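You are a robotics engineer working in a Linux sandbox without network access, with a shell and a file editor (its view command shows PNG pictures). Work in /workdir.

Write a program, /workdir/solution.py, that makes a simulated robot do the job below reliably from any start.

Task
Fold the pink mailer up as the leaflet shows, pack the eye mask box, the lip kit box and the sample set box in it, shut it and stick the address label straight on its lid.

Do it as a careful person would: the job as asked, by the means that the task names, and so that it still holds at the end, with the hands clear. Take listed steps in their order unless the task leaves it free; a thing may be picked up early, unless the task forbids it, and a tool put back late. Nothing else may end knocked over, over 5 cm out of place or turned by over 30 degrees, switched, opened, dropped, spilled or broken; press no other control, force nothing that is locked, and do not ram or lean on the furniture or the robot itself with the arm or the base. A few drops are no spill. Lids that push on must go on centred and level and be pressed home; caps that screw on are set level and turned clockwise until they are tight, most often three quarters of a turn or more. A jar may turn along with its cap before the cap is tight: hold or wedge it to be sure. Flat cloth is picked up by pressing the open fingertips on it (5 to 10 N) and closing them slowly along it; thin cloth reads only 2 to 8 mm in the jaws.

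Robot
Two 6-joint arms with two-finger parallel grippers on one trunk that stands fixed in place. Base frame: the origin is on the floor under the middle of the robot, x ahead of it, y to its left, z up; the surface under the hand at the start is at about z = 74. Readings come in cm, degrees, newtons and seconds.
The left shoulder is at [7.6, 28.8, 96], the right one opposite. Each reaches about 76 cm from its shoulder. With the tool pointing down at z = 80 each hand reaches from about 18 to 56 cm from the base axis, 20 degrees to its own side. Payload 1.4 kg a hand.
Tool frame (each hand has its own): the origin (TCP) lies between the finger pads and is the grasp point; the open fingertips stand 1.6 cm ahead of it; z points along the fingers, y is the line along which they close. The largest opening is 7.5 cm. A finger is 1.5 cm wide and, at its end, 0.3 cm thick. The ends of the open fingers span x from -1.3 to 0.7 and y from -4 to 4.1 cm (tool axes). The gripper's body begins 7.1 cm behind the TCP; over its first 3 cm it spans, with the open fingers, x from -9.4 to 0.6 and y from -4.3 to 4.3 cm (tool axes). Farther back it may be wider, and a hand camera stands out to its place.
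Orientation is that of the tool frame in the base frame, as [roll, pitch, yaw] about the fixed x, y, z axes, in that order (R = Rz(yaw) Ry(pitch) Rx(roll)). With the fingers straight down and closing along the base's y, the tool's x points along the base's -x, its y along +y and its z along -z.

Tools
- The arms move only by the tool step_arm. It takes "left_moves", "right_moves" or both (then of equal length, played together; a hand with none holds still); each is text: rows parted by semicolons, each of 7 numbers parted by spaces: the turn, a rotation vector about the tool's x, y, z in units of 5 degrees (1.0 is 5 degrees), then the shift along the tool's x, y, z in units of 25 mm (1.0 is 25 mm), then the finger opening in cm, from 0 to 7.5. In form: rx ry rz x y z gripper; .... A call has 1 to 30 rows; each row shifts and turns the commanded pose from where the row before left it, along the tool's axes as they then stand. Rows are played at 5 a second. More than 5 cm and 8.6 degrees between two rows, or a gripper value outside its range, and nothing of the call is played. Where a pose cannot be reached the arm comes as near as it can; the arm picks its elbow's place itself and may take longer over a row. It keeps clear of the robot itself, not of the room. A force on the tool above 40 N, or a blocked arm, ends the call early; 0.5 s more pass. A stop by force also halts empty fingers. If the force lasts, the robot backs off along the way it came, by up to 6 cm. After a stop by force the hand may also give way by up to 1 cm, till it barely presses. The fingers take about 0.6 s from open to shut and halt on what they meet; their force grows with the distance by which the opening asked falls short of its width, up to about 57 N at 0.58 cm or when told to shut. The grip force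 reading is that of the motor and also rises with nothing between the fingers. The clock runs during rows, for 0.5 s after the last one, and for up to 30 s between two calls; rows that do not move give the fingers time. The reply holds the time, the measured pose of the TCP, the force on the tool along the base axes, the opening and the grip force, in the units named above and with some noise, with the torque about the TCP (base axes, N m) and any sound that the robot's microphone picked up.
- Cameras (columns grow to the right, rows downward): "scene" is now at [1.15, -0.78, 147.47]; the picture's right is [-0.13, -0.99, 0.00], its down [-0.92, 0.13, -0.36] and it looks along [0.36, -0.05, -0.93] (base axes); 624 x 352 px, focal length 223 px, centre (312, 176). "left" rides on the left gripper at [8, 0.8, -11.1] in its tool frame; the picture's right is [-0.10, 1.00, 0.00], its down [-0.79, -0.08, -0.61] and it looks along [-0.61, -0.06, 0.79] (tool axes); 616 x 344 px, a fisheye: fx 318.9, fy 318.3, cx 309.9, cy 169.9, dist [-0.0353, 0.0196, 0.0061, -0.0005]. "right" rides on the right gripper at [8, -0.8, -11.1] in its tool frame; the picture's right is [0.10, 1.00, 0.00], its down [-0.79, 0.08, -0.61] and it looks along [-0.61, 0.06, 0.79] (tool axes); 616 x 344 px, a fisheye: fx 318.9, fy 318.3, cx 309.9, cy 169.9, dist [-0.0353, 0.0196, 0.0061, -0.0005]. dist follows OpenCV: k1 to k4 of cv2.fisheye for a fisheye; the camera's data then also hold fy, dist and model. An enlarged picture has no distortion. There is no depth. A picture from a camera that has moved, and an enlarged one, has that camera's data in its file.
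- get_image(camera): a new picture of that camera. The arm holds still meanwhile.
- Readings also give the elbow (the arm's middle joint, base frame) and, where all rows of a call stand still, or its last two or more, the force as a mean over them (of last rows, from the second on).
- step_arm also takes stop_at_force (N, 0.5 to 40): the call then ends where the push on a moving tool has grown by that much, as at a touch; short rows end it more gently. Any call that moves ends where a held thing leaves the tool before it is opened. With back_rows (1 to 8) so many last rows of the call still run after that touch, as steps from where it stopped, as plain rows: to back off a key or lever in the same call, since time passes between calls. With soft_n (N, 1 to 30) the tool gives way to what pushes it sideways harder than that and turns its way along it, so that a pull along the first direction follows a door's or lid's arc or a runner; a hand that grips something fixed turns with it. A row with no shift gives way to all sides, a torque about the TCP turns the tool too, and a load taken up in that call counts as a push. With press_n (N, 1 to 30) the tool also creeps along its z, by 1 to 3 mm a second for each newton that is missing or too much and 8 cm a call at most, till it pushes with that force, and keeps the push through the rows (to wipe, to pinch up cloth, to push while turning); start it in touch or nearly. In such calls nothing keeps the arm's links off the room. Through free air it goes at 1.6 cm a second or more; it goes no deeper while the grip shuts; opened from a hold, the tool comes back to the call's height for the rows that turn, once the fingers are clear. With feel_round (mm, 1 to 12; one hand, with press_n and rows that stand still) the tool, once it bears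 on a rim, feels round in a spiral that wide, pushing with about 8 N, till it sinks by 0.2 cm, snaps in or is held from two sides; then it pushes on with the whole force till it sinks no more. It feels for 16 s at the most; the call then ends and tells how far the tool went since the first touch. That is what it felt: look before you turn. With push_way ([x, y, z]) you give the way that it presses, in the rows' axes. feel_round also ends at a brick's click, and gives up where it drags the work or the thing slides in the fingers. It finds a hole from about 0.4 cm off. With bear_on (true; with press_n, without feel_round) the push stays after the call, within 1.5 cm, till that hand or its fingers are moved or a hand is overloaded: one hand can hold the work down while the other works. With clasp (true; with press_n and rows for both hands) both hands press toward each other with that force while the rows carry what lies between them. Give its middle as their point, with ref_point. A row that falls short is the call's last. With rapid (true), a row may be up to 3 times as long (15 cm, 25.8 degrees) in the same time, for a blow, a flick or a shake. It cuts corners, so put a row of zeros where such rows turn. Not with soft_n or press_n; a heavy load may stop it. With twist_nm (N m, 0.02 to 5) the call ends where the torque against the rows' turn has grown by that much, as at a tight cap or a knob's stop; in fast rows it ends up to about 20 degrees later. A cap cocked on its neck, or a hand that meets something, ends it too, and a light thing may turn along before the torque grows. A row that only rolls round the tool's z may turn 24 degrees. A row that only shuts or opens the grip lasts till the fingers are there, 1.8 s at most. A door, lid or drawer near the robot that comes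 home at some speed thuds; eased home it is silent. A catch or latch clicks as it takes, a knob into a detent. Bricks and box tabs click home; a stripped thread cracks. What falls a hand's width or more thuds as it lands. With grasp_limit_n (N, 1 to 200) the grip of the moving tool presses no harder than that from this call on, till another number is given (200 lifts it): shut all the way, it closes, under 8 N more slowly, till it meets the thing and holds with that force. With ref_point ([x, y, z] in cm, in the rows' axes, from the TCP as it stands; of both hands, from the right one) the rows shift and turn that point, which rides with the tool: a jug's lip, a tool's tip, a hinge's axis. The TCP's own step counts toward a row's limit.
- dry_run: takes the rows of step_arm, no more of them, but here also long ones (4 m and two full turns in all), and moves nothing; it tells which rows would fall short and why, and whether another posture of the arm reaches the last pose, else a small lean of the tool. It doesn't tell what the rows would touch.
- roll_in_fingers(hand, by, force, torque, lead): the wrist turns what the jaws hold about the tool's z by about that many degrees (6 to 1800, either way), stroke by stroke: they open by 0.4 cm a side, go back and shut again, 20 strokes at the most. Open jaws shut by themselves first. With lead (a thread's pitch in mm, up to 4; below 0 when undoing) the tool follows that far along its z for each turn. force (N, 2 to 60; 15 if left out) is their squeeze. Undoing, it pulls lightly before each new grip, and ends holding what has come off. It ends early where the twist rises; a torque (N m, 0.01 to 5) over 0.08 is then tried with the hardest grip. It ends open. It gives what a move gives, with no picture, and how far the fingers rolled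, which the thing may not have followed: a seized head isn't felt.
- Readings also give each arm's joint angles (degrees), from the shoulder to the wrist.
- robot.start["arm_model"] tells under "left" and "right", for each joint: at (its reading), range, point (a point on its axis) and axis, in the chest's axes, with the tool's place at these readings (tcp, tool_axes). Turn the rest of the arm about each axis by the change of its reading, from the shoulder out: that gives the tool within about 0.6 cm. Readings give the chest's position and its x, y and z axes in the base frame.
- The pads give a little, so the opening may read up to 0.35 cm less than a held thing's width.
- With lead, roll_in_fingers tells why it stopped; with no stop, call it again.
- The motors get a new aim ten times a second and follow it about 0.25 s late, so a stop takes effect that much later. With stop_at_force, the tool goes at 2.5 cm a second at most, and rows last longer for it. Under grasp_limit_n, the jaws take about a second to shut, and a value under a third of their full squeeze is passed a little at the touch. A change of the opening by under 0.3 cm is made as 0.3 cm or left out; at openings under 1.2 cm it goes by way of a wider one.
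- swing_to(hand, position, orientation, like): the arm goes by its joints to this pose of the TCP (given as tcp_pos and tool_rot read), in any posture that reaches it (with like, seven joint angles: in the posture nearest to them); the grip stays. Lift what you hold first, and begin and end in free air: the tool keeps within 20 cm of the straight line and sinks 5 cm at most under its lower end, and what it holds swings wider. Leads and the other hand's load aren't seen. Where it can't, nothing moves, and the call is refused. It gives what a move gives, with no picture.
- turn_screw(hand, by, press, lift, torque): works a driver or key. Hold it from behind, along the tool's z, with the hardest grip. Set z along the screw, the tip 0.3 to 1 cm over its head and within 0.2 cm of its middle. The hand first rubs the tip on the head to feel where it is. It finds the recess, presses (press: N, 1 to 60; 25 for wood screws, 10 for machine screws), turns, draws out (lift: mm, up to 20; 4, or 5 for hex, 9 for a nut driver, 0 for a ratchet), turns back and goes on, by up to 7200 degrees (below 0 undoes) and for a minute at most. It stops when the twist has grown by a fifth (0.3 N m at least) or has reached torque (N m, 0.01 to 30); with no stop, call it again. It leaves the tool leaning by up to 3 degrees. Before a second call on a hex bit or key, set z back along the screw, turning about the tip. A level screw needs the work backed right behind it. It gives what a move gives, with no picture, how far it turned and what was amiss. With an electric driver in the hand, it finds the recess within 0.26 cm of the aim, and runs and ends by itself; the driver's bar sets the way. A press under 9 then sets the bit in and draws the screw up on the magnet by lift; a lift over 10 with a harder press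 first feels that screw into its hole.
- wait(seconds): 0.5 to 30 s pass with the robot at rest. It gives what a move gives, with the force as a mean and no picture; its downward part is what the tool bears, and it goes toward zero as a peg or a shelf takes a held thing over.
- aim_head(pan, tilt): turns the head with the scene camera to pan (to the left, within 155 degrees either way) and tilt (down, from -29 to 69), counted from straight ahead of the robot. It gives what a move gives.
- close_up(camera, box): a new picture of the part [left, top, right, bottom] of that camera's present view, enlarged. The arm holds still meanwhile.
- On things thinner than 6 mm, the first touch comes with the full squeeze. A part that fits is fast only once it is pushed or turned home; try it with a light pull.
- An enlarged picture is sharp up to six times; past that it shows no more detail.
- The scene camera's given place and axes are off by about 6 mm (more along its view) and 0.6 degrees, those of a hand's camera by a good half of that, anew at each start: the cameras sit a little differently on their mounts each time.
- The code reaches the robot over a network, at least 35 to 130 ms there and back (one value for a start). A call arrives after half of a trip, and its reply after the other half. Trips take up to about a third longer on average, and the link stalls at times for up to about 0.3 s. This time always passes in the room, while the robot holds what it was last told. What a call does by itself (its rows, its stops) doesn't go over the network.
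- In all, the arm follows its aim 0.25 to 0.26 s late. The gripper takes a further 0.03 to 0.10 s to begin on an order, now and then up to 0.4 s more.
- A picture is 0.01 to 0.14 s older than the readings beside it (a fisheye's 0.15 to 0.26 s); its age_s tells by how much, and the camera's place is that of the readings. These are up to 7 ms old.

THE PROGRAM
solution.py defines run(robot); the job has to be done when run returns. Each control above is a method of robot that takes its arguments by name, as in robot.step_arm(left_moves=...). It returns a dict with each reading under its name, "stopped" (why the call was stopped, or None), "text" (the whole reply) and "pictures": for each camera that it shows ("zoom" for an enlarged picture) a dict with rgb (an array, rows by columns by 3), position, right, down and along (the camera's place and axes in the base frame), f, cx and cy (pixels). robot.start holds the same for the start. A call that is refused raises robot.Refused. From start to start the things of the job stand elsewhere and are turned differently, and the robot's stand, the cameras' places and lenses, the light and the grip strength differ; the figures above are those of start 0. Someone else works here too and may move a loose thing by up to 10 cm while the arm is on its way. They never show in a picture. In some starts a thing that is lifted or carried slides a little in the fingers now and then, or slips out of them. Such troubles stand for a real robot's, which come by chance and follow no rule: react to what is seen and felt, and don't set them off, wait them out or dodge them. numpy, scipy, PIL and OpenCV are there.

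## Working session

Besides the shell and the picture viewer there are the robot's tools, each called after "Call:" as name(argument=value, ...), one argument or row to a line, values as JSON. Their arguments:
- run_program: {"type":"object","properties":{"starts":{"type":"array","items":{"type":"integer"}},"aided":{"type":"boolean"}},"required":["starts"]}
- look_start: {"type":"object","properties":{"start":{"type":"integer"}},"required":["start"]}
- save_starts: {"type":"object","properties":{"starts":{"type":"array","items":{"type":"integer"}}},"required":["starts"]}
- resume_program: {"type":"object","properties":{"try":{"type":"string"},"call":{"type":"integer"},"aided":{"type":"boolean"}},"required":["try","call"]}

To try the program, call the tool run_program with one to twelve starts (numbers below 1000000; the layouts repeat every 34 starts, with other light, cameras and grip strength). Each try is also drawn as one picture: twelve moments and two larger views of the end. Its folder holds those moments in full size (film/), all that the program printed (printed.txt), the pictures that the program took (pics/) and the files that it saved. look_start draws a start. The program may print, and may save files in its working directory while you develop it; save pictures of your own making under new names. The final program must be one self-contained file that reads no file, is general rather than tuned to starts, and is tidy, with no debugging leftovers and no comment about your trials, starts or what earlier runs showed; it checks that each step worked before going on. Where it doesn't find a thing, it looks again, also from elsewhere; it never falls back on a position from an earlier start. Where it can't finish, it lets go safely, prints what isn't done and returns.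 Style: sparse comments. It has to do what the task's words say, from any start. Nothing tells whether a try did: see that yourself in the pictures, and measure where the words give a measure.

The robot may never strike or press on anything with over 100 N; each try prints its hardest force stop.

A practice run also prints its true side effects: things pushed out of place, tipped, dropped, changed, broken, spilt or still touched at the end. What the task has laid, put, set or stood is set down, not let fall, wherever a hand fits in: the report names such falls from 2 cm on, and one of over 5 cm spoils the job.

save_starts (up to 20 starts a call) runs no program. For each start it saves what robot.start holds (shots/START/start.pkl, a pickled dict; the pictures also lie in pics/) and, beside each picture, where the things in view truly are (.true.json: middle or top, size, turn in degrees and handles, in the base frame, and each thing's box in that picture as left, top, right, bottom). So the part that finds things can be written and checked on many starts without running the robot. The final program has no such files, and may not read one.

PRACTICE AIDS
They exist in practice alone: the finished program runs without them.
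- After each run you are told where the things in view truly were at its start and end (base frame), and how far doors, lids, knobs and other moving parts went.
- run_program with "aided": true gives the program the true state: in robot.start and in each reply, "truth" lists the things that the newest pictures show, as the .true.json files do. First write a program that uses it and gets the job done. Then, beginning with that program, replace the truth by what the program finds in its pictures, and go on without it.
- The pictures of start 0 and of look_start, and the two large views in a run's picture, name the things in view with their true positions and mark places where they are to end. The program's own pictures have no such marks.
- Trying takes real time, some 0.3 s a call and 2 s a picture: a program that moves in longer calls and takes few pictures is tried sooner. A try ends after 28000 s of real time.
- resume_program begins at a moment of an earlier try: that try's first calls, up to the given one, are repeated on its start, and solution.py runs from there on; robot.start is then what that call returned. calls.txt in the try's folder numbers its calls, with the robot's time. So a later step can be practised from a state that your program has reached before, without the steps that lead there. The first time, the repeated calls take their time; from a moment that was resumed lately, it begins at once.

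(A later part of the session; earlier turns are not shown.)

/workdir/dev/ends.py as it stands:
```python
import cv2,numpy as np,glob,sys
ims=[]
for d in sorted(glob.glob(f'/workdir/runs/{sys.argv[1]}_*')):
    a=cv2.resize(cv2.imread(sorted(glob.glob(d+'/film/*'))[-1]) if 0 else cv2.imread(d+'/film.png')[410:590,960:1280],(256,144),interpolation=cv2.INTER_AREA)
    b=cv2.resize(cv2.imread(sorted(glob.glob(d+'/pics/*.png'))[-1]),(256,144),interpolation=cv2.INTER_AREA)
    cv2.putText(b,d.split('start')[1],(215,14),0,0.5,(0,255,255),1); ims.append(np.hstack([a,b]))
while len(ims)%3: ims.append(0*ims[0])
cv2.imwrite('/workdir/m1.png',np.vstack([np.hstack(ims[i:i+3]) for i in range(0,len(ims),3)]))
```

View /workdir/m146.png

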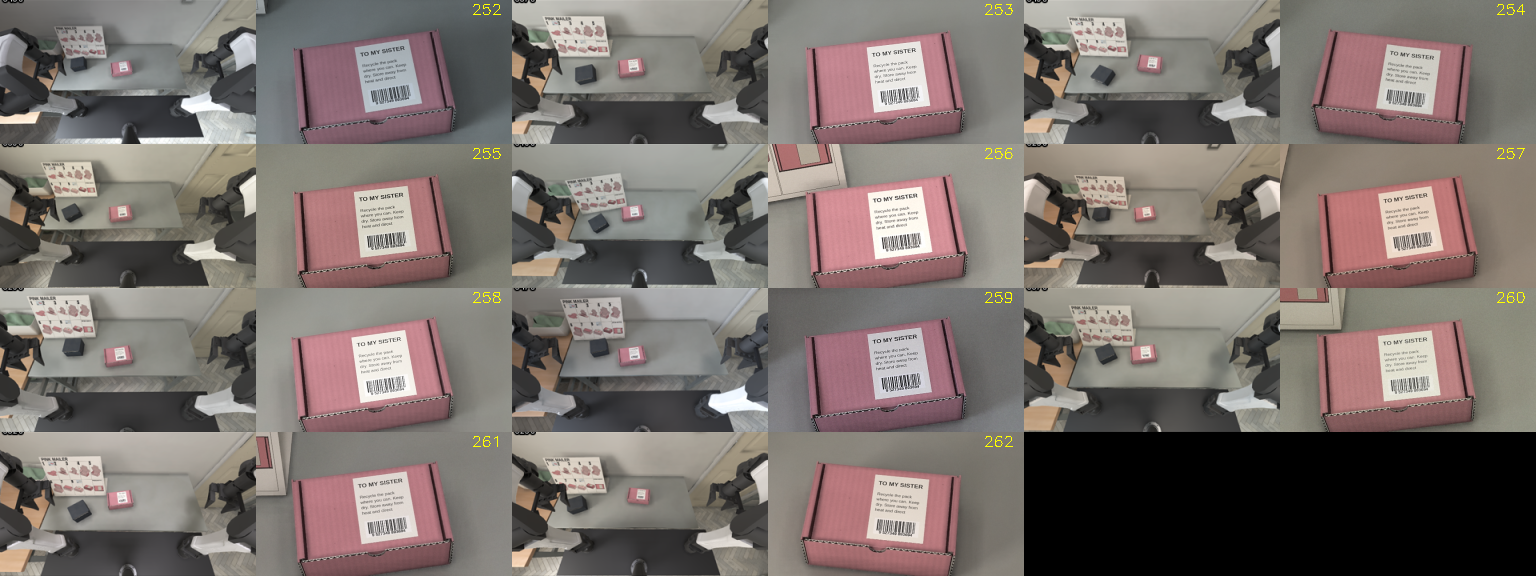

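Call:
run_program(
  starts=[263,264,265,266,267,268,269,270,271,272,273],
)

```text
start 263: the program ran to its end; ended at 644 s after 297 calls; force stops 0; side effects: none; picture: runs/147_start263/film.png
truly, at the start (base frame, cm): pink mailer middle [37.6, 11.8, 74.1], turned -115.0 degrees; eye mask box middle [31.1, -30.2, 74.8], turned -85.0 degrees; pink mailer inside top [38.0, 11.6, 74.3], turned -115.0 degrees; lip kit box middle [62.5, -11.8, 74.8], turned -166.0 degrees; sample set box middle [42.3, -23.9, 74.8], turned -168.0 degrees; address label middle [31.8, 45.8, 81.5], turned -105.0 degrees; pink mailer front wall middle [29.4, 15.5, 74.1], turned to 0.0 degrees (shut 90.0, open 0.0); pink mailer left front ear middle [34.3, 26.0, 74.1], turned to -0.0 degrees (shut 90.0, open 0.0); pink mailer left outer wall middle [42.8, 23.1, 74.1], turned to -0.0 degrees (shut 90.0, open 0.0); pink mailer left wall top middle [44.3, 26.3, 74.1], turned to 0.0 degrees (shut 90.0, open 0.0); pink mailer back wall middle [45.9, 8.0, 74.1], turned to -0.0 degrees (shut 90.0, open 0.0); pink mailer left inner wall middle [45.7, 29.4, 74.1], turned to 0.0 degrees (shut 90.0, open 0.0); pink mailer left back ear middle [50.6, 18.6, 74.1], turned to 0.0 degrees (shut 90.0, open 0.0); pink mailer right front ear middle [24.7, 4.9, 74.1], turned to -0.0 degrees (shut 90.0, open 0.0); pink mailer right outer wall middle [32.4, 0.4, 74.1], turned to -0.0 degrees (shut 90.0, open 0.0); pink mailer right wall top middle [30.9, -2.8, 74.1], turned to 0.0 degrees (shut 90.0, open 0.0)
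truly, at the end (base frame, cm): pink mailer middle [46.3, 0.0, 74.1], turned -99.0 degrees; pink mailer inside top [46.7, 0.0, 74.3], turned -99.0 degrees; address label middle [45.8, -1.8, 80.4], turned -99.0 degrees; label feeder middle [35.3, 44.9, 77.7], turned -105.0 degrees; pink mailer right wall top middle [44.8, -8.9, 80.5], turned to 81.9 degrees (shut 90.0, open 0.0)
truly, parts that move: pink mailer front wall turns from 90 (shut) to 0 (open) degrees: 0 at the start, 0 to 89.5 on the way, 89.4 at the end; pink mailer left front ear turns from 90 (shut) to 0 (open) degrees: -0 at the start, -0 to 151.1 on the way, 89.5 at the end; pink mailer left outer wall turns from 90 (shut) to 0 (open) degrees: -0 at the start, -0 to 90.4 on the way, 89.6 at the end; pink mailer left wall top turns from 90 (shut) to 0 (open) degrees: 0 at the start, 0 to 99.4 on the way, 84.4 at the end; pink mailer back wall turns from 90 (shut) to 0 (open) degrees: -0 at the start, -1.1 to 137.3 on the way, 90.9 at the end; pink mailer left inner wall turns from 90 (shut) to 0 (open) degrees: 0 at the start, 0 to 102.9 on the way, 95 at the end; pink mailer left back ear turns from 90 (shut) to 0 (open) degrees: 0 at the start, -1.2 to 152.1 on the way, 89.9 at the end; pink mailer right front ear turns from 90 (shut) to 0 (open) degrees: -0 at the start, -0 to 171.9 on the way, 89.6 at the end
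The mailer is folded, packed, shut and labelled.

start 264: the program ran to its end; ended at 669 s after 302 calls; force stops 0; side effects: none; picture: runs/147_start264/film.png
truly, at the start (base frame, cm): pink mailer middle [39.6, -3.3, 74.1], turned -104.0 degrees; eye mask box middle [54.1, -31.5, 74.8], turned 105.0 degrees; pink mailer inside top [40.0, -3.4, 74.3], turned -104.0 degrees; lip kit box middle [41.9, -44.3, 74.8], turned -42.0 degrees; sample set box middle [27.4, -35.2, 74.8], turned -44.0 degrees; address label middle [35.0, 40.5, 81.5], turned -58.0 degrees; pink mailer right inner wall middle [34.9, -22.2, 74.1], turned to 0.0 degrees (shut 90.0, open 0.0); pink mailer left front ear middle [33.7, 10.1, 74.1], turned to -0.0 degrees (shut 90.0, open 0.0); pink mailer right wall top middle [35.7, -18.8, 74.1], turned to 0.0 degrees (shut 90.0, open 0.0); pink mailer front wall middle [30.8, -1.1, 74.1], turned to 0.0 degrees (shut 90.0, open 0.0); pink mailer right outer wall middle [36.5, -15.5, 74.1], turned to -0.0 degrees (shut 90.0, open 0.0); pink mailer right front ear middle [28.1, -12.4, 74.1], turned to -0.0 degrees (shut 90.0, open 0.0); pink mailer left outer wall middle [42.6, 8.8, 74.1], turned to -0.0 degrees (shut 90.0, open 0.0); pink mailer right back ear middle [45.4, -16.8, 74.1], turned to 0.0 degrees (shut 90.0, open 0.0); pink mailer left wall top middle [43.5, 12.2, 74.1], turned to 0.0 degrees (shut 90.0, open 0.0); pink mailer left inner wall middle [44.3, 15.5, 74.1], turned to 0.0 degrees (shut 90.0, open 0.0)
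truly, at the end (base frame, cm): pink mailer middle [43.9, 6.4, 74.1], turned -80.0 degrees; address label middle [44.5, 4.5, 80.4], turned -79.0 degrees; label feeder middle [38.0, 42.4, 77.7], turned -58.0 degrees; pink mailer left wall top middle [42.4, 15.3, 80.5], turned to 81.1 degrees (shut 90.0, open 0.0); pink mailer left front ear middle [39.1, 14.8, 77.2], turned to 89.5 degrees (shut 90.0, open 0.0); pink mailer left outer wall middle [42.3, 15.7, 77.3], turned to 89.6 degrees (shut 90.0, open 0.0); mailer leaflet middle [61.0, 38.4, 87.3], turned -92.0 degrees; pink mailer left inner wall middle [42.4, 15.0, 77.5], turned to 98.2 degrees (shut 90.0, open 0.0); pink mailer left lid wing middle [42.7, 14.0, 77.9], turned to 103.1 degrees (shut 90.0, open 0.0)
truly, parts that move: pink mailer right inner wall turns from 90 (shut) to 0 (open) degrees: 0 at the start, 0 to 110.4 on the way, 96.5 at the end; pink mailer left front ear turns from 90 (shut) to 0 (open) degrees: -0 at the start, -0 to 168.3 on the way, 89.5 at the end; pink mailer right wall top turns from 90 (shut) to 0 (open) degrees: 0 at the start, 0 to 98.6 on the way, 82.8 at the end; pink mailer front wall turns from 90 (shut) to 0 (open) degrees: 0 at the start, 0 to 89.5 on the way, 89.4 at the end; pink mailer right outer wall turns from 90 (shut) to 0 (open) degrees: -0 at the start, -1.7 to 90.4 on the way, 89.6 at the end; pink mailer right front ear turns from 90 (shut) to 0 (open) degrees: -0 at the start, -0 to 172 on the way, 89.5 at the end; pink mailer left outer wall turns from 90 (shut) to 0 (open) degrees: -0 at the start, -0 to 90.7 on the way, 89.6 at the end; pink mailer right back ear turns from 90 (shut) to 0 (open) degrees: 0 at the start, -1.1 to 145.9 on the way, 89.5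 at the end
The mailer is folded, packed, shut and labelled.

start 265: the program ran to its end; ended at 648 s after 304 calls; force stops 0; side effects: none; picture: runs/147_start265/film.png
truly, at the start (base frame, cm): pink mailer middle [38.1, 15.7, 74.1], turned -99.0 degrees; eye mask box middle [48.9, -7.0, 74.8], turned -161.0 degrees; pink mailer inside top [38.5, 15.7, 74.3], turned -99.0 degrees; lip kit box middle [31.8, -20.2, 74.8], turned -113.0 degrees; sample set box middle [61.5, -25.6, 74.8], turned 148.0 degrees; address label middle [37.5, 50.2, 81.5], turned -101.0 degrees; pink mailer left front ear middle [31.0, 28.6, 74.1], turned to -0.0 degrees (shut 90.0, open 0.0); pink mailer front wall middle [29.1, 17.1, 74.1], turned to 0.0 degrees (shut 90.0, open 0.0); pink mailer left outer wall middle [40.0, 28.1, 74.1], turned to -0.0 degrees (shut 90.0, open 0.0); pink mailer left wall top middle [40.5, 31.5, 74.1], turned to 0.0 degrees (shut 90.0, open 0.0); pink mailer left inner wall middle [41.0, 34.9, 74.1], turned to 0.0 degrees (shut 90.0, open 0.0); pink mailer left back ear middle [48.6, 25.8, 74.1], turned to 0.0 degrees (shut 90.0, open 0.0); pink mailer back wall middle [47.0, 14.3, 74.1], turned to -0.0 degrees (shut 90.0, open 0.0); pink mailer right front ear middle [27.5, 5.6, 74.1], turned to -0.0 degrees (shut 90.0, open 0.0); pink mailer right outer wall middle [36.2, 3.4, 74.1], turned to -0.0 degrees (shut 90.0, open 0.0); pink mailer right wall top middle [35.6, -0.1, 74.1], turned to 0.0 degrees (shut 90.0, open 0.0)
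truly, at the end (base frame, cm): pink mailer middle [47.1, 0.6, 74.1], turned -98.0 degrees; address label middle [46.4, -1.5, 80.4], turned -98.0 degrees; label feeder middle [40.9, 49.5, 77.7], turned -101.0 degrees; pink mailer right wall top middle [45.8, -8.3, 80.5], turned to 81.1 degrees (shut 90.0, open 0.0)
truly, parts that move: pink mailer left front ear turns from 90 (shut) to 0 (open) degrees: -0 at the start, -0 to 166.4 on the way, 90 at the end; pink mailer front wall turns from 90 (shut) to 0 (open) degrees: 0 at the start, 0 to 89.9 on the way, 89.4 at the end; pink mailer left outer wall turns from 90 (shut) to 0 (open) degrees: -0 at the start, -0 to 90.6 on the way, 89.6 at the end; pink mailer left wall top turns from 90 (shut) to 0 (open) degrees: 0 at the start, 0 to 93.1 on the way, 83.3 at the end; pink mailer left inner wall turns from 90 (shut) to 0 (open) degrees: 0 at the start, 0 to 107.1 on the way, 96 at the end; pink mailer left back ear turns from 90 (shut) to 0 (open) degrees: 0 at the start, -1.1 to 167.7 on the way, 89.6 at the end; pink mailer back wall turns from 90 (shut) to 0 (open) degrees: -0 at the start, -0.2 to 138.2 on the way, 90.8 at the end; pink mailer right front ear turns from 90 (shut) to 0 (open) degrees: -0 at the start, -0 to 171.9 on the way, 89.7 at the end
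The mailer is folded, packed, shut and labelled.

start 266: the program ran to its end; ended at 680 s after 311 calls; force stops 0; side effects: none; picture: runs/147_start266/film.png
truly, at the start (base frame, cm): pink mailer middle [37.3, -2.6, 74.1], turned -146.0 degrees; eye mask box middle [25.1, -34.1, 74.8], turned 165.0 degrees; pink mailer inside top [37.5, -3.0, 74.3], turned -146.0 degrees; lip kit box middle [43.0, -38.0, 74.8], turned -53.0 degrees; sample set box middle [34.6, -33.6, 74.8], turned -89.0 degrees; address label middle [27.3, 39.9, 81.5], turned -120.0 degrees; label feeder middle [30.4, 38.1, 77.7], turned -120.0 degrees; pink mailer right lid wing middle [38.5, -23.5, 74.1], turned to 0.0 degrees (shut 90.0, open 0.0); pink mailer right back ear middle [32.6, -16.5, 74.1], turned to 0.0 degrees (shut 90.0, open 0.0); pink mailer right wall top middle [24.0, -11.5, 74.1], turned to 0.0 degrees (shut 90.0, open 0.0); pink mailer right inner wall middle [21.1, -13.5, 74.1], turned to 0.0 degrees (shut 90.0, open 0.0); pink mailer right outer wall middle [26.9, -9.6, 74.1], turned to -0.0 degrees (shut 90.0, open 0.0); mailer leaflet middle [56.4, 40.4, 87.3], turned -85.0 degrees; pink mailer lid middle [47.3, -17.5, 74.1], turned to -0.0 degrees (shut 90.0, open 0.0); pink mailer back wall middle [42.3, -10.2, 74.1], turned to -0.0 degrees (shut 90.0, open 0.0); pink mailer tuck flap middle [52.0, -24.6, 74.1], turned to -0.0 degrees (shut 90.0, open 0.0)
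truly, at the end (base frame, cm): pink mailer middle [42.0, -2.1, 74.1], turned -97.0 degrees; address label middle [41.6, -3.8, 80.4], turned -97.0 degrees; label feeder middle [30.4, 38.1, 77.7], turned -120.0 degrees; mailer leaflet middle [56.4, 40.4, 87.3], turned -85.0 degrees; pink mailer right wall top middle [40.9, -11.1, 80.5], turned to 81.4 degrees (shut 90.0, open 0.0); pink mailer right front ear middle [37.6, -10.6, 77.2], turned to 89.5 degrees (shut 90.0, open 0.0); pink mailer right outer wall middle [40.9, -11.4, 77.3], turned to 89.6 degrees (shut 90.0, open 0.0); pink mailer right inner wall middle [40.9, -10.7, 77.5], turned to 97.9 degrees (shut 90.0, open 0.0); pink mailer right lid wing middle [41.1, -9.7, 77.9], turned to 103.1 degrees (shut 90.0, open 0.0)
truly, parts that move: pink mailer right lid wing turns from 90 (shut) to 0 (open) degrees: 0 at the start, -20.6 to 172 on the way, 103.1 at the end; pink mailer right back ear turns from 90 (shut) to 0 (open) degrees: 0 at the start, 0 to 147.5 on the way, 89.5 at the end; pink mailer right wall top turns from 90 (shut) to 0 (open) degrees: 0 at the start, 0 to 99.1 on the way, 81.4 at the end; pink mailer right inner wall turns from 90 (shut) to 0 (open) degrees: 0 at the start, 0 to 102.2 on the way, 97.9 at the end; pink mailer right outer wall turns from 90 (shut) to 0 (open) degrees: -0 at the start, -4.2 to 90.4 on the way, 89.6 at the end; pink mailer lid turns from 90 (shut) to 0 (open) degrees: -0 at the start, -1.4 to 91.5 on the way, 91.4 at the end; pink mailer back wall turns from 90 (shut) to 0 (open) degrees: -0 at the start, -1.2 to 136.5 on the way, 90.9 at the end; pink mailer tuck flap turns from 90 (shut) to 0 (open) degrees: -0 at the start, -0 to 115.2 on the way, 88.2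 at the end
The mailer is folded, packed, shut and labelled.

start 267: the program ran to its end; ended at 727 s after 371 calls; force stops 0; side effects: none; picture: runs/147_start267/film.png
truly, at the start (base frame, cm): pink mailer middle [28.2, 21.7, 74.1], turned -104.0 degrees; eye mask box middle [25.2, -15.1, 74.8], turned -15.0 degrees; pink mailer inside top [28.6, 21.6, 74.3], turned -104.0 degrees; lip kit box middle [52.2, -25.3, 74.8], turned 41.0 degrees; sample set box middle [41.1, -11.9, 74.8], turned -42.0 degrees; address label middle [28.1, 56.1, 81.5], turned -119.0 degrees; pink mailer left outer wall middle [31.3, 33.8, 74.1], turned to -0.0 degrees (shut 90.0, open 0.0); pink mailer back wall middle [37.0, 19.4, 74.1], turned to -0.0 degrees (shut 90.0, open 0.0); pink mailer front wall middle [19.4, 23.9, 74.1], turned to 0.0 degrees (shut 90.0, open 0.0); pink mailer left back ear middle [39.7, 30.7, 74.1], turned to 0.0 degrees (shut 90.0, open 0.0); pink mailer left wall top middle [32.1, 37.2, 74.1], turned to 0.0 degrees (shut 90.0, open 0.0); pink mailer left front ear middle [22.4, 35.1, 74.1], turned to -0.0 degrees (shut 90.0, open 0.0); pink mailer left inner wall middle [33.0, 40.5, 74.1], turned to 0.0 degrees (shut 90.0, open 0.0); pink mailer right outer wall middle [25.1, 9.6, 74.1], turned to -0.0 degrees (shut 90.0, open 0.0); pink mailer lid middle [45.6, 17.3, 74.1], turned to -0.0 degrees (shut 90.0, open 0.0); pink mailer right back ear middle [34.0, 8.2, 74.1], turned to 0.0 degrees (shut 90.0, open 0.0)
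truly, at the end (base frame, cm): pink mailer middle [45.8, 0.0, 74.1], turned -109.0 degrees; address label middle [44.6, -1.9, 80.4], turned -110.0 degrees; label feeder middle [31.2, 54.3, 77.7], turned -119.0 degrees; mailer leaflet middle [55.6, 55.8, 87.3], turned -93.0 degrees; pink mailer right wall top middle [42.8, -8.5, 80.5], turned to 81.5 degrees (shut 90.0, open 0.0)
truly, parts that move: pink mailer left outer wall turns from 90 (shut) to 0 (open) degrees: -0 at the start, -0 to 90.5 on the way, 90.4 at the end; pink mailer back wall turns from 90 (shut) to 0 (open) degrees: -0 at the start, -0.2 to 137.9 on the way, 90.9 at the end; pink mailer front wall turns from 90 (shut) to 0 (open) degrees: 0 at the start, 0 to 89.9 on the way, 89.4 at the end; pink mailer left back ear turns from 90 (shut) to 0 (open) degrees: 0 at the start, -1.2 to 154.4 on the way, 90.3 at the end; pink mailer left wall top turns from 90 (shut) to 0 (open) degrees: 0 at the start, 0 to 99.3 on the way, 83.9 at the end; pink mailer left front ear turns from 90 (shut) to 0 (open) degrees: -0 at the start, -0 to 165.8 on the way, 90.6 at the end; pink mailer left inner wall turns from 90 (shut) to 0 (open) degrees: 0 at the start, 0 to 103.8 on the way, 95.5 at the end; pink mailer right outer wall turns from 90 (shut) to 0 (open) degrees: -0 at the start, -2.8 to 90.5 on the way, 89.6 at the end
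The mailer is folded, packed, shut and labelled.

start 268: the program ran to its end; ended at 514 s after 266 calls; force stops 0; side effects: none; picture: runs/147_start268/film.png
truly, at the start (base frame, cm): pink mailer middle [39.9, 2.8, 74.1], turned -101.0 degrees; eye mask box middle [63.2, -18.2, 74.8], turned 13.0 degrees; pink mailer inside top [40.3, 2.7, 74.3], turned -101.0 degrees; lip kit box middle [62.4, -37.7, 74.8], turned 35.0 degrees; sample set box middle [52.5, -30.5, 74.8], turned -93.0 degrees; address label middle [48.7, 35.8, 81.5], turned -64.0 degrees; pink mailer right inner wall middle [36.1, -16.3, 74.1], turned to 0.0 degrees (shut 90.0, open 0.0); pink mailer right wall top middle [36.8, -12.9, 74.1], turned to 0.0 degrees (shut 90.0, open 0.0); pink mailer right outer wall middle [37.4, -9.5, 74.1], turned to -0.0 degrees (shut 90.0, open 0.0); pink mailer right back ear middle [46.4, -10.4, 74.1], turned to 0.0 degrees (shut 90.0, open 0.0); pink mailer right front ear middle [28.9, -6.9, 74.1], turned to -0.0 degrees (shut 90.0, open 0.0); label feeder middle [51.9, 37.4, 77.7], turned -64.0 degrees; pink mailer right lid wing middle [55.5, -11.1, 74.1], turned to 0.0 degrees (shut 90.0, open 0.0); pink mailer back wall middle [48.8, 1.0, 74.1], turned to -0.0 degrees (shut 90.0, open 0.0); pink mailer front wall middle [31.0, 4.5, 74.1], turned to 0.0 degrees (shut 90.0, open 0.0); pink mailer left inner wall middle [43.7, 21.8, 74.1], turned to 0.0 degrees (shut 90.0, open 0.0)
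truly, at the end (base frame, cm): pink mailer middle [39.0, -7.6, 74.1], turned -88.0 degrees; eye mask box middle [47.1, -36.0, 74.8], turned 0.0 degrees; pink mailer inside top [39.4, -7.5, 74.3], turned -88.0 degrees; lip kit box middle [62.4, -37.7, 74.8], turned 35.0 degrees; sample set box middle [35.3, -35.7, 74.8], turned -180.0 degrees; address label middle [48.7, 35.8, 81.5], turned -64.0 degrees; pink mailer right inner wall middle [39.6, -27.0, 74.3], turned to 0.2 degrees (shut 90.0, open 0.0); pink mailer right front ear middle [33.6, -16.7, 78.1], turned to 89.8 degrees (shut 90.0, open 0.0); pink mailer right wall top middle [39.5, -23.5, 74.2], turned to 0.2 degrees (shut 90.0, open 0.0); pink mailer right lid wing middle [47.8, -17.8, 86.0], turned to -4.7 degrees (shut 90.0, open 0.0); label feeder middle [51.9, 37.4, 77.7], turned -64.0 degrees; pink mailer right outer wall middle [39.4, -20.1, 74.2], turned to 0.5 degrees (shut 90.0, open 0.0); pink mailer right back ear middle [43.2, -16.7, 77.6], turned to 85.2 degrees (shut 90.0, open 0.0); pink mailer front wall middle [31.2, -7.8, 76.6], turned to 52.5 degrees (shut 90.0, open 0.0); pink mailer tuck flap middle [49.1, -7.3, 94.3], turned to 0.0 degrees (shut 90.0, open 0.0); pink mailer lid middle [47.3, -7.3, 86.0], turned to -0.9 degrees (shut 90.0, open 0.0)
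truly, parts that move: pink mailer right inner wall turns from 90 (shut) to 0 (open) degrees: 0 at the start, 0 to 0.3 on the way, 0.2 at the end; pink mailer right wall top turns from 90 (shut) to 0 (open) degrees: 0 at the start, 0 to 0.4 on the way, 0.2 at the end; pink mailer right outer wall turns from 90 (shut) to 0 (open) degrees: -0 at the start, -1.6 to 0.8 on the way, 0.5 at the end; pink mailer right back ear turns from 90 (shut) to 0 (open) degrees: 0 at the start, -0.1 to 143.2 on the way, 85.2 at the end; pink mailer right front ear turns from 90 (shut) to 0 (open) degrees: -0 at the start, -0 to 172 on the way, 89.8 at the end; pink mailer right lid wing turns from 90 (shut) to 0 (open) degrees: 0 at the start, -15.6 to 0.3 on the way, -4.7 at the end; pink mailer back wall turns from 90 (shut) to 0 (open) degrees: -0 at the start, -1.1 to 136.9 on the way, 78.9 at the end; pink mailer front wall turns from 90 (shut) to 0 (open) degrees: 0 at the start, 0 to 90.5 on the way, 52.5 at the end
Stopped: the left wall did not click home. Not done: fold the mailer, pack the boxes, shut the lid, stick on the label.

start 269: the program ran to its end; ended at 645 s after 306 calls; force stops 0; side effects: none; picture: runs/147_start269/film.png
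truly, at the start (base frame, cm): pink mailer middle [32.4, -7.0, 74.1], turned -84.0 degrees; eye mask box middle [27.3, -35.6, 74.8], turned -41.0 degrees; pink mailer inside top [32.8, -6.9, 74.3], turned -84.0 degrees; lip kit box middle [55.2, -40.9, 74.8], turned -113.0 degrees; sample set box middle [58.7, -26.2, 74.8], turned 40.0 degrees; address label middle [28.3, 40.9, 81.5], turned -98.0 degrees; pink mailer right inner wall middle [34.4, -26.3, 74.1], turned to 0.0 degrees (shut 90.0, open 0.0); pink mailer right wall top middle [34.0, -22.9, 74.1], turned to 0.0 degrees (shut 90.0, open 0.0); pink mailer left front ear middle [22.4, 3.7, 74.1], turned to -0.0 degrees (shut 90.0, open 0.0); pink mailer left outer wall middle [31.2, 5.5, 74.1], turned to -0.0 degrees (shut 90.0, open 0.0); pink mailer front wall middle [23.5, -7.9, 74.1], turned to 0.0 degrees (shut 90.0, open 0.0); pink mailer right outer wall middle [33.7, -19.4, 74.1], turned to -0.0 degrees (shut 90.0, open 0.0); pink mailer left wall top middle [30.8, 9.0, 74.1], turned to 0.0 degrees (shut 90.0, open 0.0); pink mailer right back ear middle [42.5, -17.6, 74.1], turned to 0.0 degrees (shut 90.0, open 0.0); pink mailer left inner wall middle [30.5, 12.4, 74.1], turned to 0.0 degrees (shut 90.0, open 0.0); pink mailer right front ear middle [24.7, -19.4, 74.1], turned to -0.0 degrees (shut 90.0, open 0.0)
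truly, at the end (base frame, cm): pink mailer middle [41.7, -2.0, 74.1], turned -96.0 degrees; address label middle [41.4, -4.0, 80.4], turned -95.0 degrees; label feeder middle [31.8, 40.4, 77.7], turned -98.0 degrees; mailer leaflet middle [55.5, 39.4, 87.3], turned -92.0 degrees; pink mailer right wall top middle [40.7, -11.0, 80.5], turned to 81.1 degrees (shut 90.0, open 0.0); pink mailer right front ear middle [37.4, -10.6, 77.2], turned to 89.8 degrees (shut 90.0, open 0.0); pink mailer right outer wall middle [40.7, -11.3, 77.3], turned to 89.6 degrees (shut 90.0, open 0.0); pink mailer right inner wall middle [40.7, -10.6, 77.5], turned to 98.2 degrees (shut 90.0, open 0.0); pink mailer right lid wing middle [40.9, -9.7, 77.9], turned to 103.0 degrees (shut 90.0, open 0.0)
truly, parts that move: pink mailer right inner wall turns from 90 (shut) to 0 (open) degrees: 0 at the start, 0 to 110.3 on the way, 98.2 at the end; pink mailer right wall top turns from 90 (shut) to 0 (open) degrees: 0 at the start, 0 to 99.5 on the way, 81.1 at the end; pink mailer left front ear turns from 90 (shut) to 0 (open) degrees: -0 at the start, -0 to 161.1 on the way, 89.6 at the end; pink mailer left outer wall turns from 90 (shut) to 0 (open) degrees: -0 at the start, -0 to 90.5 on the way, 89.6 at the end; pink mailer front wall turns from 90 (shut) to 0 (open) degrees: 0 at the start, 0 to 89.5 on the way, 89.4 at the end; pink mailer right outer wall turns from 90 (shut) to 0 (open) degrees: -0 at the start, -3.7 to 90.4 on the way, 89.6 at the end; pink mailer left wall top turns from 90 (shut) to 0 (open) degrees: 0 at the start, 0 to 99.1 on the way, 82.4 at the end; pink mailer right back ear turns from 90 (shut) to 0 (open) degrees: 0 at the start, 0 to 148.2 on the way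, 89.5 at the end
The mailer is folded, packed, shut and labelled.

start 270: the program ran to its end; ended at 637 s after 295 calls; force stops 0; side effects: none; picture: runs/147_start270/film.png
truly, at the start (base frame, cm): pink mailer middle [38.5, -10.3, 74.1], turned 4.0 degrees; eye mask box middle [30.5, -40.9, 74.8], turned 5.0 degrees; pink mailer inside top [38.5, -9.9, 74.3], turned 4.0 degrees; lip kit box middle [49.1, -29.9, 74.8], turned -54.0 degrees; sample set box middle [35.2, -30.5, 74.8], turned 167.0 degrees; address label middle [31.6, 38.2, 81.5], turned -90.0 degrees; pink mailer left back ear middle [26.3, -2.2, 74.1], turned to 0.0 degrees (shut 90.0, open 0.0); pink mailer left lid wing middle [26.7, 6.9, 74.1], turned to 0.0 degrees (shut 90.0, open 0.0); pink mailer left front ear middle [27.5, -20.0, 74.1], turned to -0.0 degrees (shut 90.0, open 0.0); pink mailer back wall middle [37.9, -1.3, 74.1], turned to -0.0 degrees (shut 90.0, open 0.0); pink mailer lid middle [37.2, 7.6, 74.1], turned to -0.0 degrees (shut 90.0, open 0.0); pink mailer left outer wall middle [26.0, -11.2, 74.1], turned to -0.0 degrees (shut 90.0, open 0.0); pink mailer front wall middle [39.1, -19.3, 74.1], turned to 0.0 degrees (shut 90.0, open 0.0); pink mailer left wall top middle [22.6, -11.4, 74.1], turned to 0.0 degrees (shut 90.0, open 0.0); pink mailer left inner wall middle [19.1, -11.7, 74.1], turned to 0.0 degrees (shut 90.0, open 0.0); pink mailer tuck flap middle [36.6, 16.1, 74.1], turned to -0.0 degrees (shut 90.0, open 0.0)
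truly, at the end (base frame, cm): address label middle [43.0, 4.3, 80.4], turned -79.0 degrees; label feeder middle [35.1, 38.2, 77.7], turned -90.0 degrees; pink mailer left wall top middle [40.8, 14.6, 80.5], turned to 81.5 degrees (shut 90.0, open 0.0); mailer leaflet middle [58.4, 43.9, 87.3], turned -89.0 degrees; pink mailer left outer wall middle [40.7, 14.9, 77.3], turned to 89.6 degrees (shut 90.0, open 0.0); pink mailer left inner wall middle [40.8, 14.2, 77.5], turned to 97.7 degrees (shut 90.0, open 0.0); pink mailer left lid wing middle [41.1, 13.3, 77.9], turned to 103.1 degrees (shut 90.0, open 0.0)
truly, parts that move: pink mailer left back ear turns from 90 (shut) to 0 (open) degrees: 0 at the start, -1.1 to 155.9 on the way, 89.5 at the end; pink mailer left lid wing turns from 90 (shut) to 0 (open) degrees: 0 at the start, -1.2 to 172 on the way, 103.1 at the end; pink mailer left front ear turns from 90 (shut) to 0 (open) degrees: -0 at the start, -0 to 157.9 on the way, 89.5 at the end; pink mailer back wall turns from 90 (shut) to 0 (open) degrees: -0 at the start, -1.1 to 137.3 on the way, 91 at the end; pink mailer lid turns from 90 (shut) to 0 (open) degrees: -0 at the start, -1.4 to 91.3 on the way, 91.3 at the end; pink mailer left outer wall turns from 90 (shut) to 0 (open) degrees: -0 at the start, -0 to 90.4 on the way, 89.6 at the end; pink mailer front wall turns from 90 (shut) to 0 (open) degrees: 0 at the start, 0 to 89.5 on the way, 89.4 at the end; pink mailer left wall top turns from 90 (shut) to 0 (open) degrees: 0 at the start, 0 to 99.2 on the way, 81.5 at the end
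The mailer is folded, packed, shut and labelled.

start 271: the program ran to its end; ended at 651 s after 295 calls; force stops 0; side effects: none; picture: runs/147_start271/film.png
truly, at the start (base frame, cm): pink mailer middle [36.3, 11.3, 74.1], turned -106.0 degrees; eye mask box middle [59.8, -13.4, 74.8], turned -96.0 degrees; pink mailer inside top [36.7, 11.2, 74.3], turned -106.0 degrees; lip kit box middle [27.4, -38.9, 74.8], turned -107.0 degrees; sample set box middle [32.1, -27.4, 74.8], turned 175.0 degrees; address label middle [29.3, 39.5, 81.5], turned -58.0 degrees; pink mailer right inner wall middle [30.9, -7.3, 74.1], turned to 0.0 degrees (shut 90.0, open 0.0); pink mailer right wall top middle [31.8, -4.0, 74.1], turned to 0.0 degrees (shut 90.0, open 0.0); pink mailer front wall middle [27.7, 13.9, 74.1], turned to 0.0 degrees (shut 90.0, open 0.0); pink mailer right outer wall middle [32.8, -0.7, 74.1], turned to -0.0 degrees (shut 90.0, open 0.0); pink mailer left front ear middle [31.0, 25.0, 74.1], turned to -0.0 degrees (shut 90.0, open 0.0); pink mailer right back ear middle [41.6, -2.3, 74.1], turned to 0.0 degrees (shut 90.0, open 0.0); pink mailer right front ear middle [24.5, 2.7, 74.1], turned to -0.0 degrees (shut 90.0, open 0.0); pink mailer left outer wall middle [39.8, 23.3, 74.1], turned to -0.0 degrees (shut 90.0, open 0.0); pink mailer left wall top middle [40.8, 26.7, 74.1], turned to 0.0 degrees (shut 90.0, open 0.0); pink mailer back wall middle [45.0, 8.8, 74.1], turned to -0.0 degrees (shut 90.0, open 0.0)
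truly, at the end (base frame, cm): pink mailer middle [42.9, 6.9, 74.1], turned -80.0 degrees; address label middle [43.5, 4.8, 80.4], turned -79.0 degrees; label feeder middle [32.3, 41.3, 77.7], turned -58.0 degrees; pink mailer left wall top middle [41.2, 15.8, 80.5], turned to 81.8 degrees (shut 90.0, open 0.0); pink mailer left front ear middle [38.0, 15.2, 77.2], turned to 89.5 degrees (shut 90.0, open 0.0); mailer leaflet middle [58.9, 45.2, 87.3], turned -95.0 degrees; pink mailer left outer wall middle [41.2, 16.1, 77.3], turned to 89.6 degrees (shut 90.0, open 0.0); pink mailer left inner wall middle [41.3, 15.4, 77.4], turned to 97.5 degrees (shut 90.0, open 0.0); pink mailer left lid wing middle [41.5, 14.5, 77.9], turned to 103.1 degrees (shut 90.0, open 0.0)
truly, parts that move: pink mailer right inner wall turns from 90 (shut) to 0 (open) degrees: 0 at the start, 0 to 111.3 on the way, 96.9 at the end; pink mailer right wall top turns from 90 (shut) to 0 (open) degrees: 0 at the start, 0 to 98.6 on the way, 82.4 at the end; pink mailer front wall turns from 90 (shut) to 0 (open) degrees: 0 at the start, 0 to 89.5 on the way, 89.3 at the end; pink mailer right outer wall turns from 90 (shut) to 0 (open) degrees: -0 at the start, -1.5 to 90.4 on the way, 89.6 at the end; pink mailer left front ear turns from 90 (shut) to 0 (open) degrees: -0 at the start, -0 to 162.5 on the way, 89.5 at the end; pink mailer right back ear turns from 90 (shut) to 0 (open) degrees: 0 at the start, -0.7 to 156 on the way, 89.5 at the end; pink mailer right front ear turns from 90 (shut) to 0 (open) degrees: -0 at the start, -0 to 172 on the way, 89.5 at the end; pink mailer left outer wall turns from 90 (shut) to 0 (open) degrees: -0 at the start, -0 to 90.5 on the way, 89.6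 at the end
The mailer is folded, packed, shut and labelled.

start 272: the program ran to its end; ended at 706 s after 353 calls; force stops 0; side effects: none; picture: runs/147_start272/film.png
truly, at the start (base frame, cm): pink mailer middle [30.8, 7.3, 74.1], turned -103.0 degrees; eye mask box middle [32.4, -26.6, 74.8], turned 145.0 degrees; pink mailer inside top [31.2, 7.2, 74.3], turned -103.0 degrees; lip kit box middle [26.0, -43.5, 74.8], turned -168.0 degrees; sample set box middle [51.3, -22.8, 74.8], turned -83.0 degrees; address label middle [21.4, 38.8, 81.5], turned -83.0 degrees; pink mailer front wall middle [22.0, 9.2, 74.1], turned to 0.0 degrees (shut 90.0, open 0.0); pink mailer right outer wall middle [28.1, -4.9, 74.1], turned to -0.0 degrees (shut 90.0, open 0.0); pink mailer right front ear middle [19.6, -2.1, 74.1], turned to -0.0 degrees (shut 90.0, open 0.0); pink mailer back wall middle [39.7, 5.3, 74.1], turned to -0.0 degrees (shut 90.0, open 0.0); pink mailer right wall top middle [27.4, -8.3, 74.1], turned to 0.0 degrees (shut 90.0, open 0.0); pink mailer right back ear middle [37.0, -6.0, 74.1], turned to 0.0 degrees (shut 90.0, open 0.0); pink mailer left front ear middle [24.7, 20.6, 74.1], turned to -0.0 degrees (shut 90.0, open 0.0); pink mailer left outer wall middle [33.5, 19.5, 74.1], turned to -0.0 degrees (shut 90.0, open 0.0); pink mailer right inner wall middle [26.6, -11.7, 74.1], turned to 0.0 degrees (shut 90.0, open 0.0); pink mailer left back ear middle [42.1, 16.7, 74.1], turned to 0.0 degrees (shut 90.0, open 0.0)
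truly, at the end (base frame, cm): pink mailer middle [45.8, -0.1, 74.1], turned -97.0 degrees; pink mailer inside top [46.2, -0.2, 74.3], turned -97.0 degrees; address label middle [45.6, -2.2, 80.4], turned -96.0 degrees; label feeder middle [25.0, 38.2, 77.7], turned -86.0 degrees; mailer leaflet middle [58.4, 41.2, 87.3], turned -90.0 degrees; pink mailer right wall top middle [44.8, -9.1, 80.5], turned to 81.6 degrees (shut 90.0, open 0.0)
truly, parts that move: pink mailer front wall turns from 90 (shut) to 0 (open) degrees: 0 at the start, 0 to 89.5 on the way, 89.4 at the end; pink mailer right outer wall turns from 90 (shut) to 0 (open) degrees: -0 at the start, -5 to 90.4 on the way, 89.6 at the end; pink mailer right front ear turns from 90 (shut) to 0 (open) degrees: -0 at the start, -0 to 172 on the way, 89.5 at the end; pink mailer back wall turns from 90 (shut) to 0 (open) degrees: -0 at the start, -1 to 137 on the way, 90.8 at the end; pink mailer right wall top turns from 90 (shut) to 0 (open) degrees: 0 at the start, 0 to 99.2 on the way, 81.6 at the end; pink mailer right back ear turns from 90 (shut) to 0 (open) degrees: 0 at the start, 0 to 141.7 on the way, 89.5 at the end; pink mailer left front ear turns from 90 (shut) to 0 (open) degrees: -0 at the start, -0 to 163 on the way, 89.8 at the end; pink mailer left outer wall turns from 90 (shut) to 0 (open) degrees: -0 at the start, -0 to 90.5 on the way, 89.6 at the end
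The mailer is folded, packed, shut and labelled.

start 273: the program ran to its end; ended at 628 s after 292 calls; force stops 0; side effects: none; picture: runs/147_start273/film.png
truly, at the start (base frame, cm): pink mailer middle [44.4, 11.6, 74.1], turned -94.0 degrees; eye mask box middle [35.6, -21.1, 74.8], turned -5.0 degrees; pink mailer inside top [44.8, 11.5, 74.3], turned -94.0 degrees; lip kit box middle [52.6, -33.5, 74.8], turned 164.0 degrees; sample set box middle [53.6, -12.2, 74.8], turned -136.0 degrees; address label middle [38.1, 45.4, 81.5], turned -112.0 degrees; pink mailer front wall middle [35.4, 12.3, 74.1], turned to 0.0 degrees (shut 90.0, open 0.0); pink mailer left front ear middle [36.4, 23.8, 74.1], turned to -0.0 degrees (shut 90.0, open 0.0); pink mailer right front ear middle [34.7, 0.7, 74.1], turned to -0.0 degrees (shut 90.0, open 0.0); pink mailer left outer wall middle [45.4, 24.0, 74.1], turned to -0.0 degrees (shut 90.0, open 0.0); pink mailer right outer wall middle [43.5, -0.9, 74.1], turned to -0.0 degrees (shut 90.0, open 0.0); pink mailer left wall top middle [45.7, 27.5, 74.1], turned to 0.0 degrees (shut 90.0, open 0.0); pink mailer right wall top middle [43.2, -4.4, 74.1], turned to 0.0 degrees (shut 90.0, open 0.0); pink mailer left inner wall middle [45.9, 30.9, 74.1], turned to 0.0 degrees (shut 90.0, open 0.0); pink mailer back wall middle [53.5, 10.9, 74.1], turned to -0.0 degrees (shut 90.0, open 0.0); pink mailer right inner wall middle [42.9, -7.8, 74.1], turned to 0.0 degrees (shut 90.0, open 0.0)
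truly, at the end (base frame, cm): pink mailer middle [45.8, 0.3, 74.1], turned -99.0 degrees; address label middle [45.6, -1.7, 80.4], turned -99.0 degrees; label feeder middle [41.4, 44.1, 77.7], turned -112.0 degrees; mailer leaflet middle [62.6, 51.9, 87.3], turned -88.0 degrees; pink mailer right wall top middle [44.4, -8.6, 80.5], turned to 81.5 degrees (shut 90.0, open 0.0)
truly, parts that move: pink mailer front wall turns from 90 (shut) to 0 (open) degrees: 0 at the start, 0 to 89.7 on the way, 89.4 at the end; pink mailer left front ear turns from 90 (shut) to 0 (open) degrees: -0 at the start, -0 to 158.7 on the way, 89.9 at the end; pink mailer right front ear turns from 90 (shut) to 0 (open) degrees: -0 at the start, -0 to 172 on the way, 89.5 at the end; pink mailer left outer wall turns from 90 (shut) to 0 (open) degrees: -0 at the start, -0 to 90.4 on the way, 89.6 at the end; pink mailer right outer wall turns from 90 (shut) to 0 (open) degrees: -0 at the start, -0 to 90.4 on the way, 89.6 at the end; pink mailer left wall top turns from 90 (shut) to 0 (open) degrees: 0 at the start, 0 to 98.2 on the way, 82.4 at the end; pink mailer right wall top turns from 90 (shut) to 0 (open) degrees: 0 at the start, 0 to 99.5 on the way, 81.5 at the end; pink mailer left inner wall turns from 90 (shut) to 0 (open) degrees: 0 at the start, 0 to 106.9 on the way, 96.9 at the end
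The mailer is folded, packed, shut and labelled.
```

```bash
cd /workdir && python dev/ends.py 147 && cp m1.png m147.png && ls runs/147_start268 && ls runs/147_start268/pics | grep png | tr '\n' ' ' && wc -l src/*.py
```

```text
calls.txt
film
film.png
pics
printed.txt
solution.py
000_left.png 000_right.png 000_scene.png 003_scene.png 004_zoom.png 005_zoom.png 006_zoom.png 007_zoom.png 008_zoom.png 009_zoom.png 010_scene.png 011_zoom.png 014_right.png 016_right.png 019_right.png 023_left.png 025_left.png 028_left.png 030_zoom.png 033_right.png 035_right.png 046_right.png 048_right.png 058_zoom.png 062_zoom.png 063_right.png 078_zoom.png 087_zoom.png 097_zoom.png 111_zoom.png 118_zoom.png 126_zoom.png 129_zoom.png 131_zoom.png 135_zoom.png 137_zoom.png 140_zoom.png 152_zoom.png 153_zoom.png 167_zoom.png 168_zoom.png 169_zoom.png 173_zoom.png 174_zoom.png 181_zoom.png 182_zoom.png 189_zoom.png 196_zoom.png 198_zoom.png 200_zoom.png 202_zoom.png 206_zoom.png 208_zoom.png 210_zoom.png 211_zoom.png 226_zoom.png 227_zoom.png 229_zoom.png 230_zoom.png 244_zoom.png 245_zoom.png 247_zoom.png 248_zoom.png 262_zoom.png 263_zoom.png 265_zoom.png 266_zoom.png 280_zoom.png 281_zoom.png 283_zoom.png 284_zoom.png 297_zoom.png 298_zoom.png    130 src/a_geo.py
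   357 src/b_arm.py
    86 src/c_view.py
   172 src/d_model.py
   250 src/e_fit.py
    83 src/e_gcartons.py
    90 src/e_hlabel.py
    34 src/e_iroom.py
   143 src/f_job.py
    74 src/g_ashove.py
   191 src/g_cartons.py
   394 src/h_walls.py
   124 src/i_sides.py
   190 src/j_lid.py
   228 src/k_label.py
     1 src/y_run.py
    32 src/z_run.py
  2579 total
```

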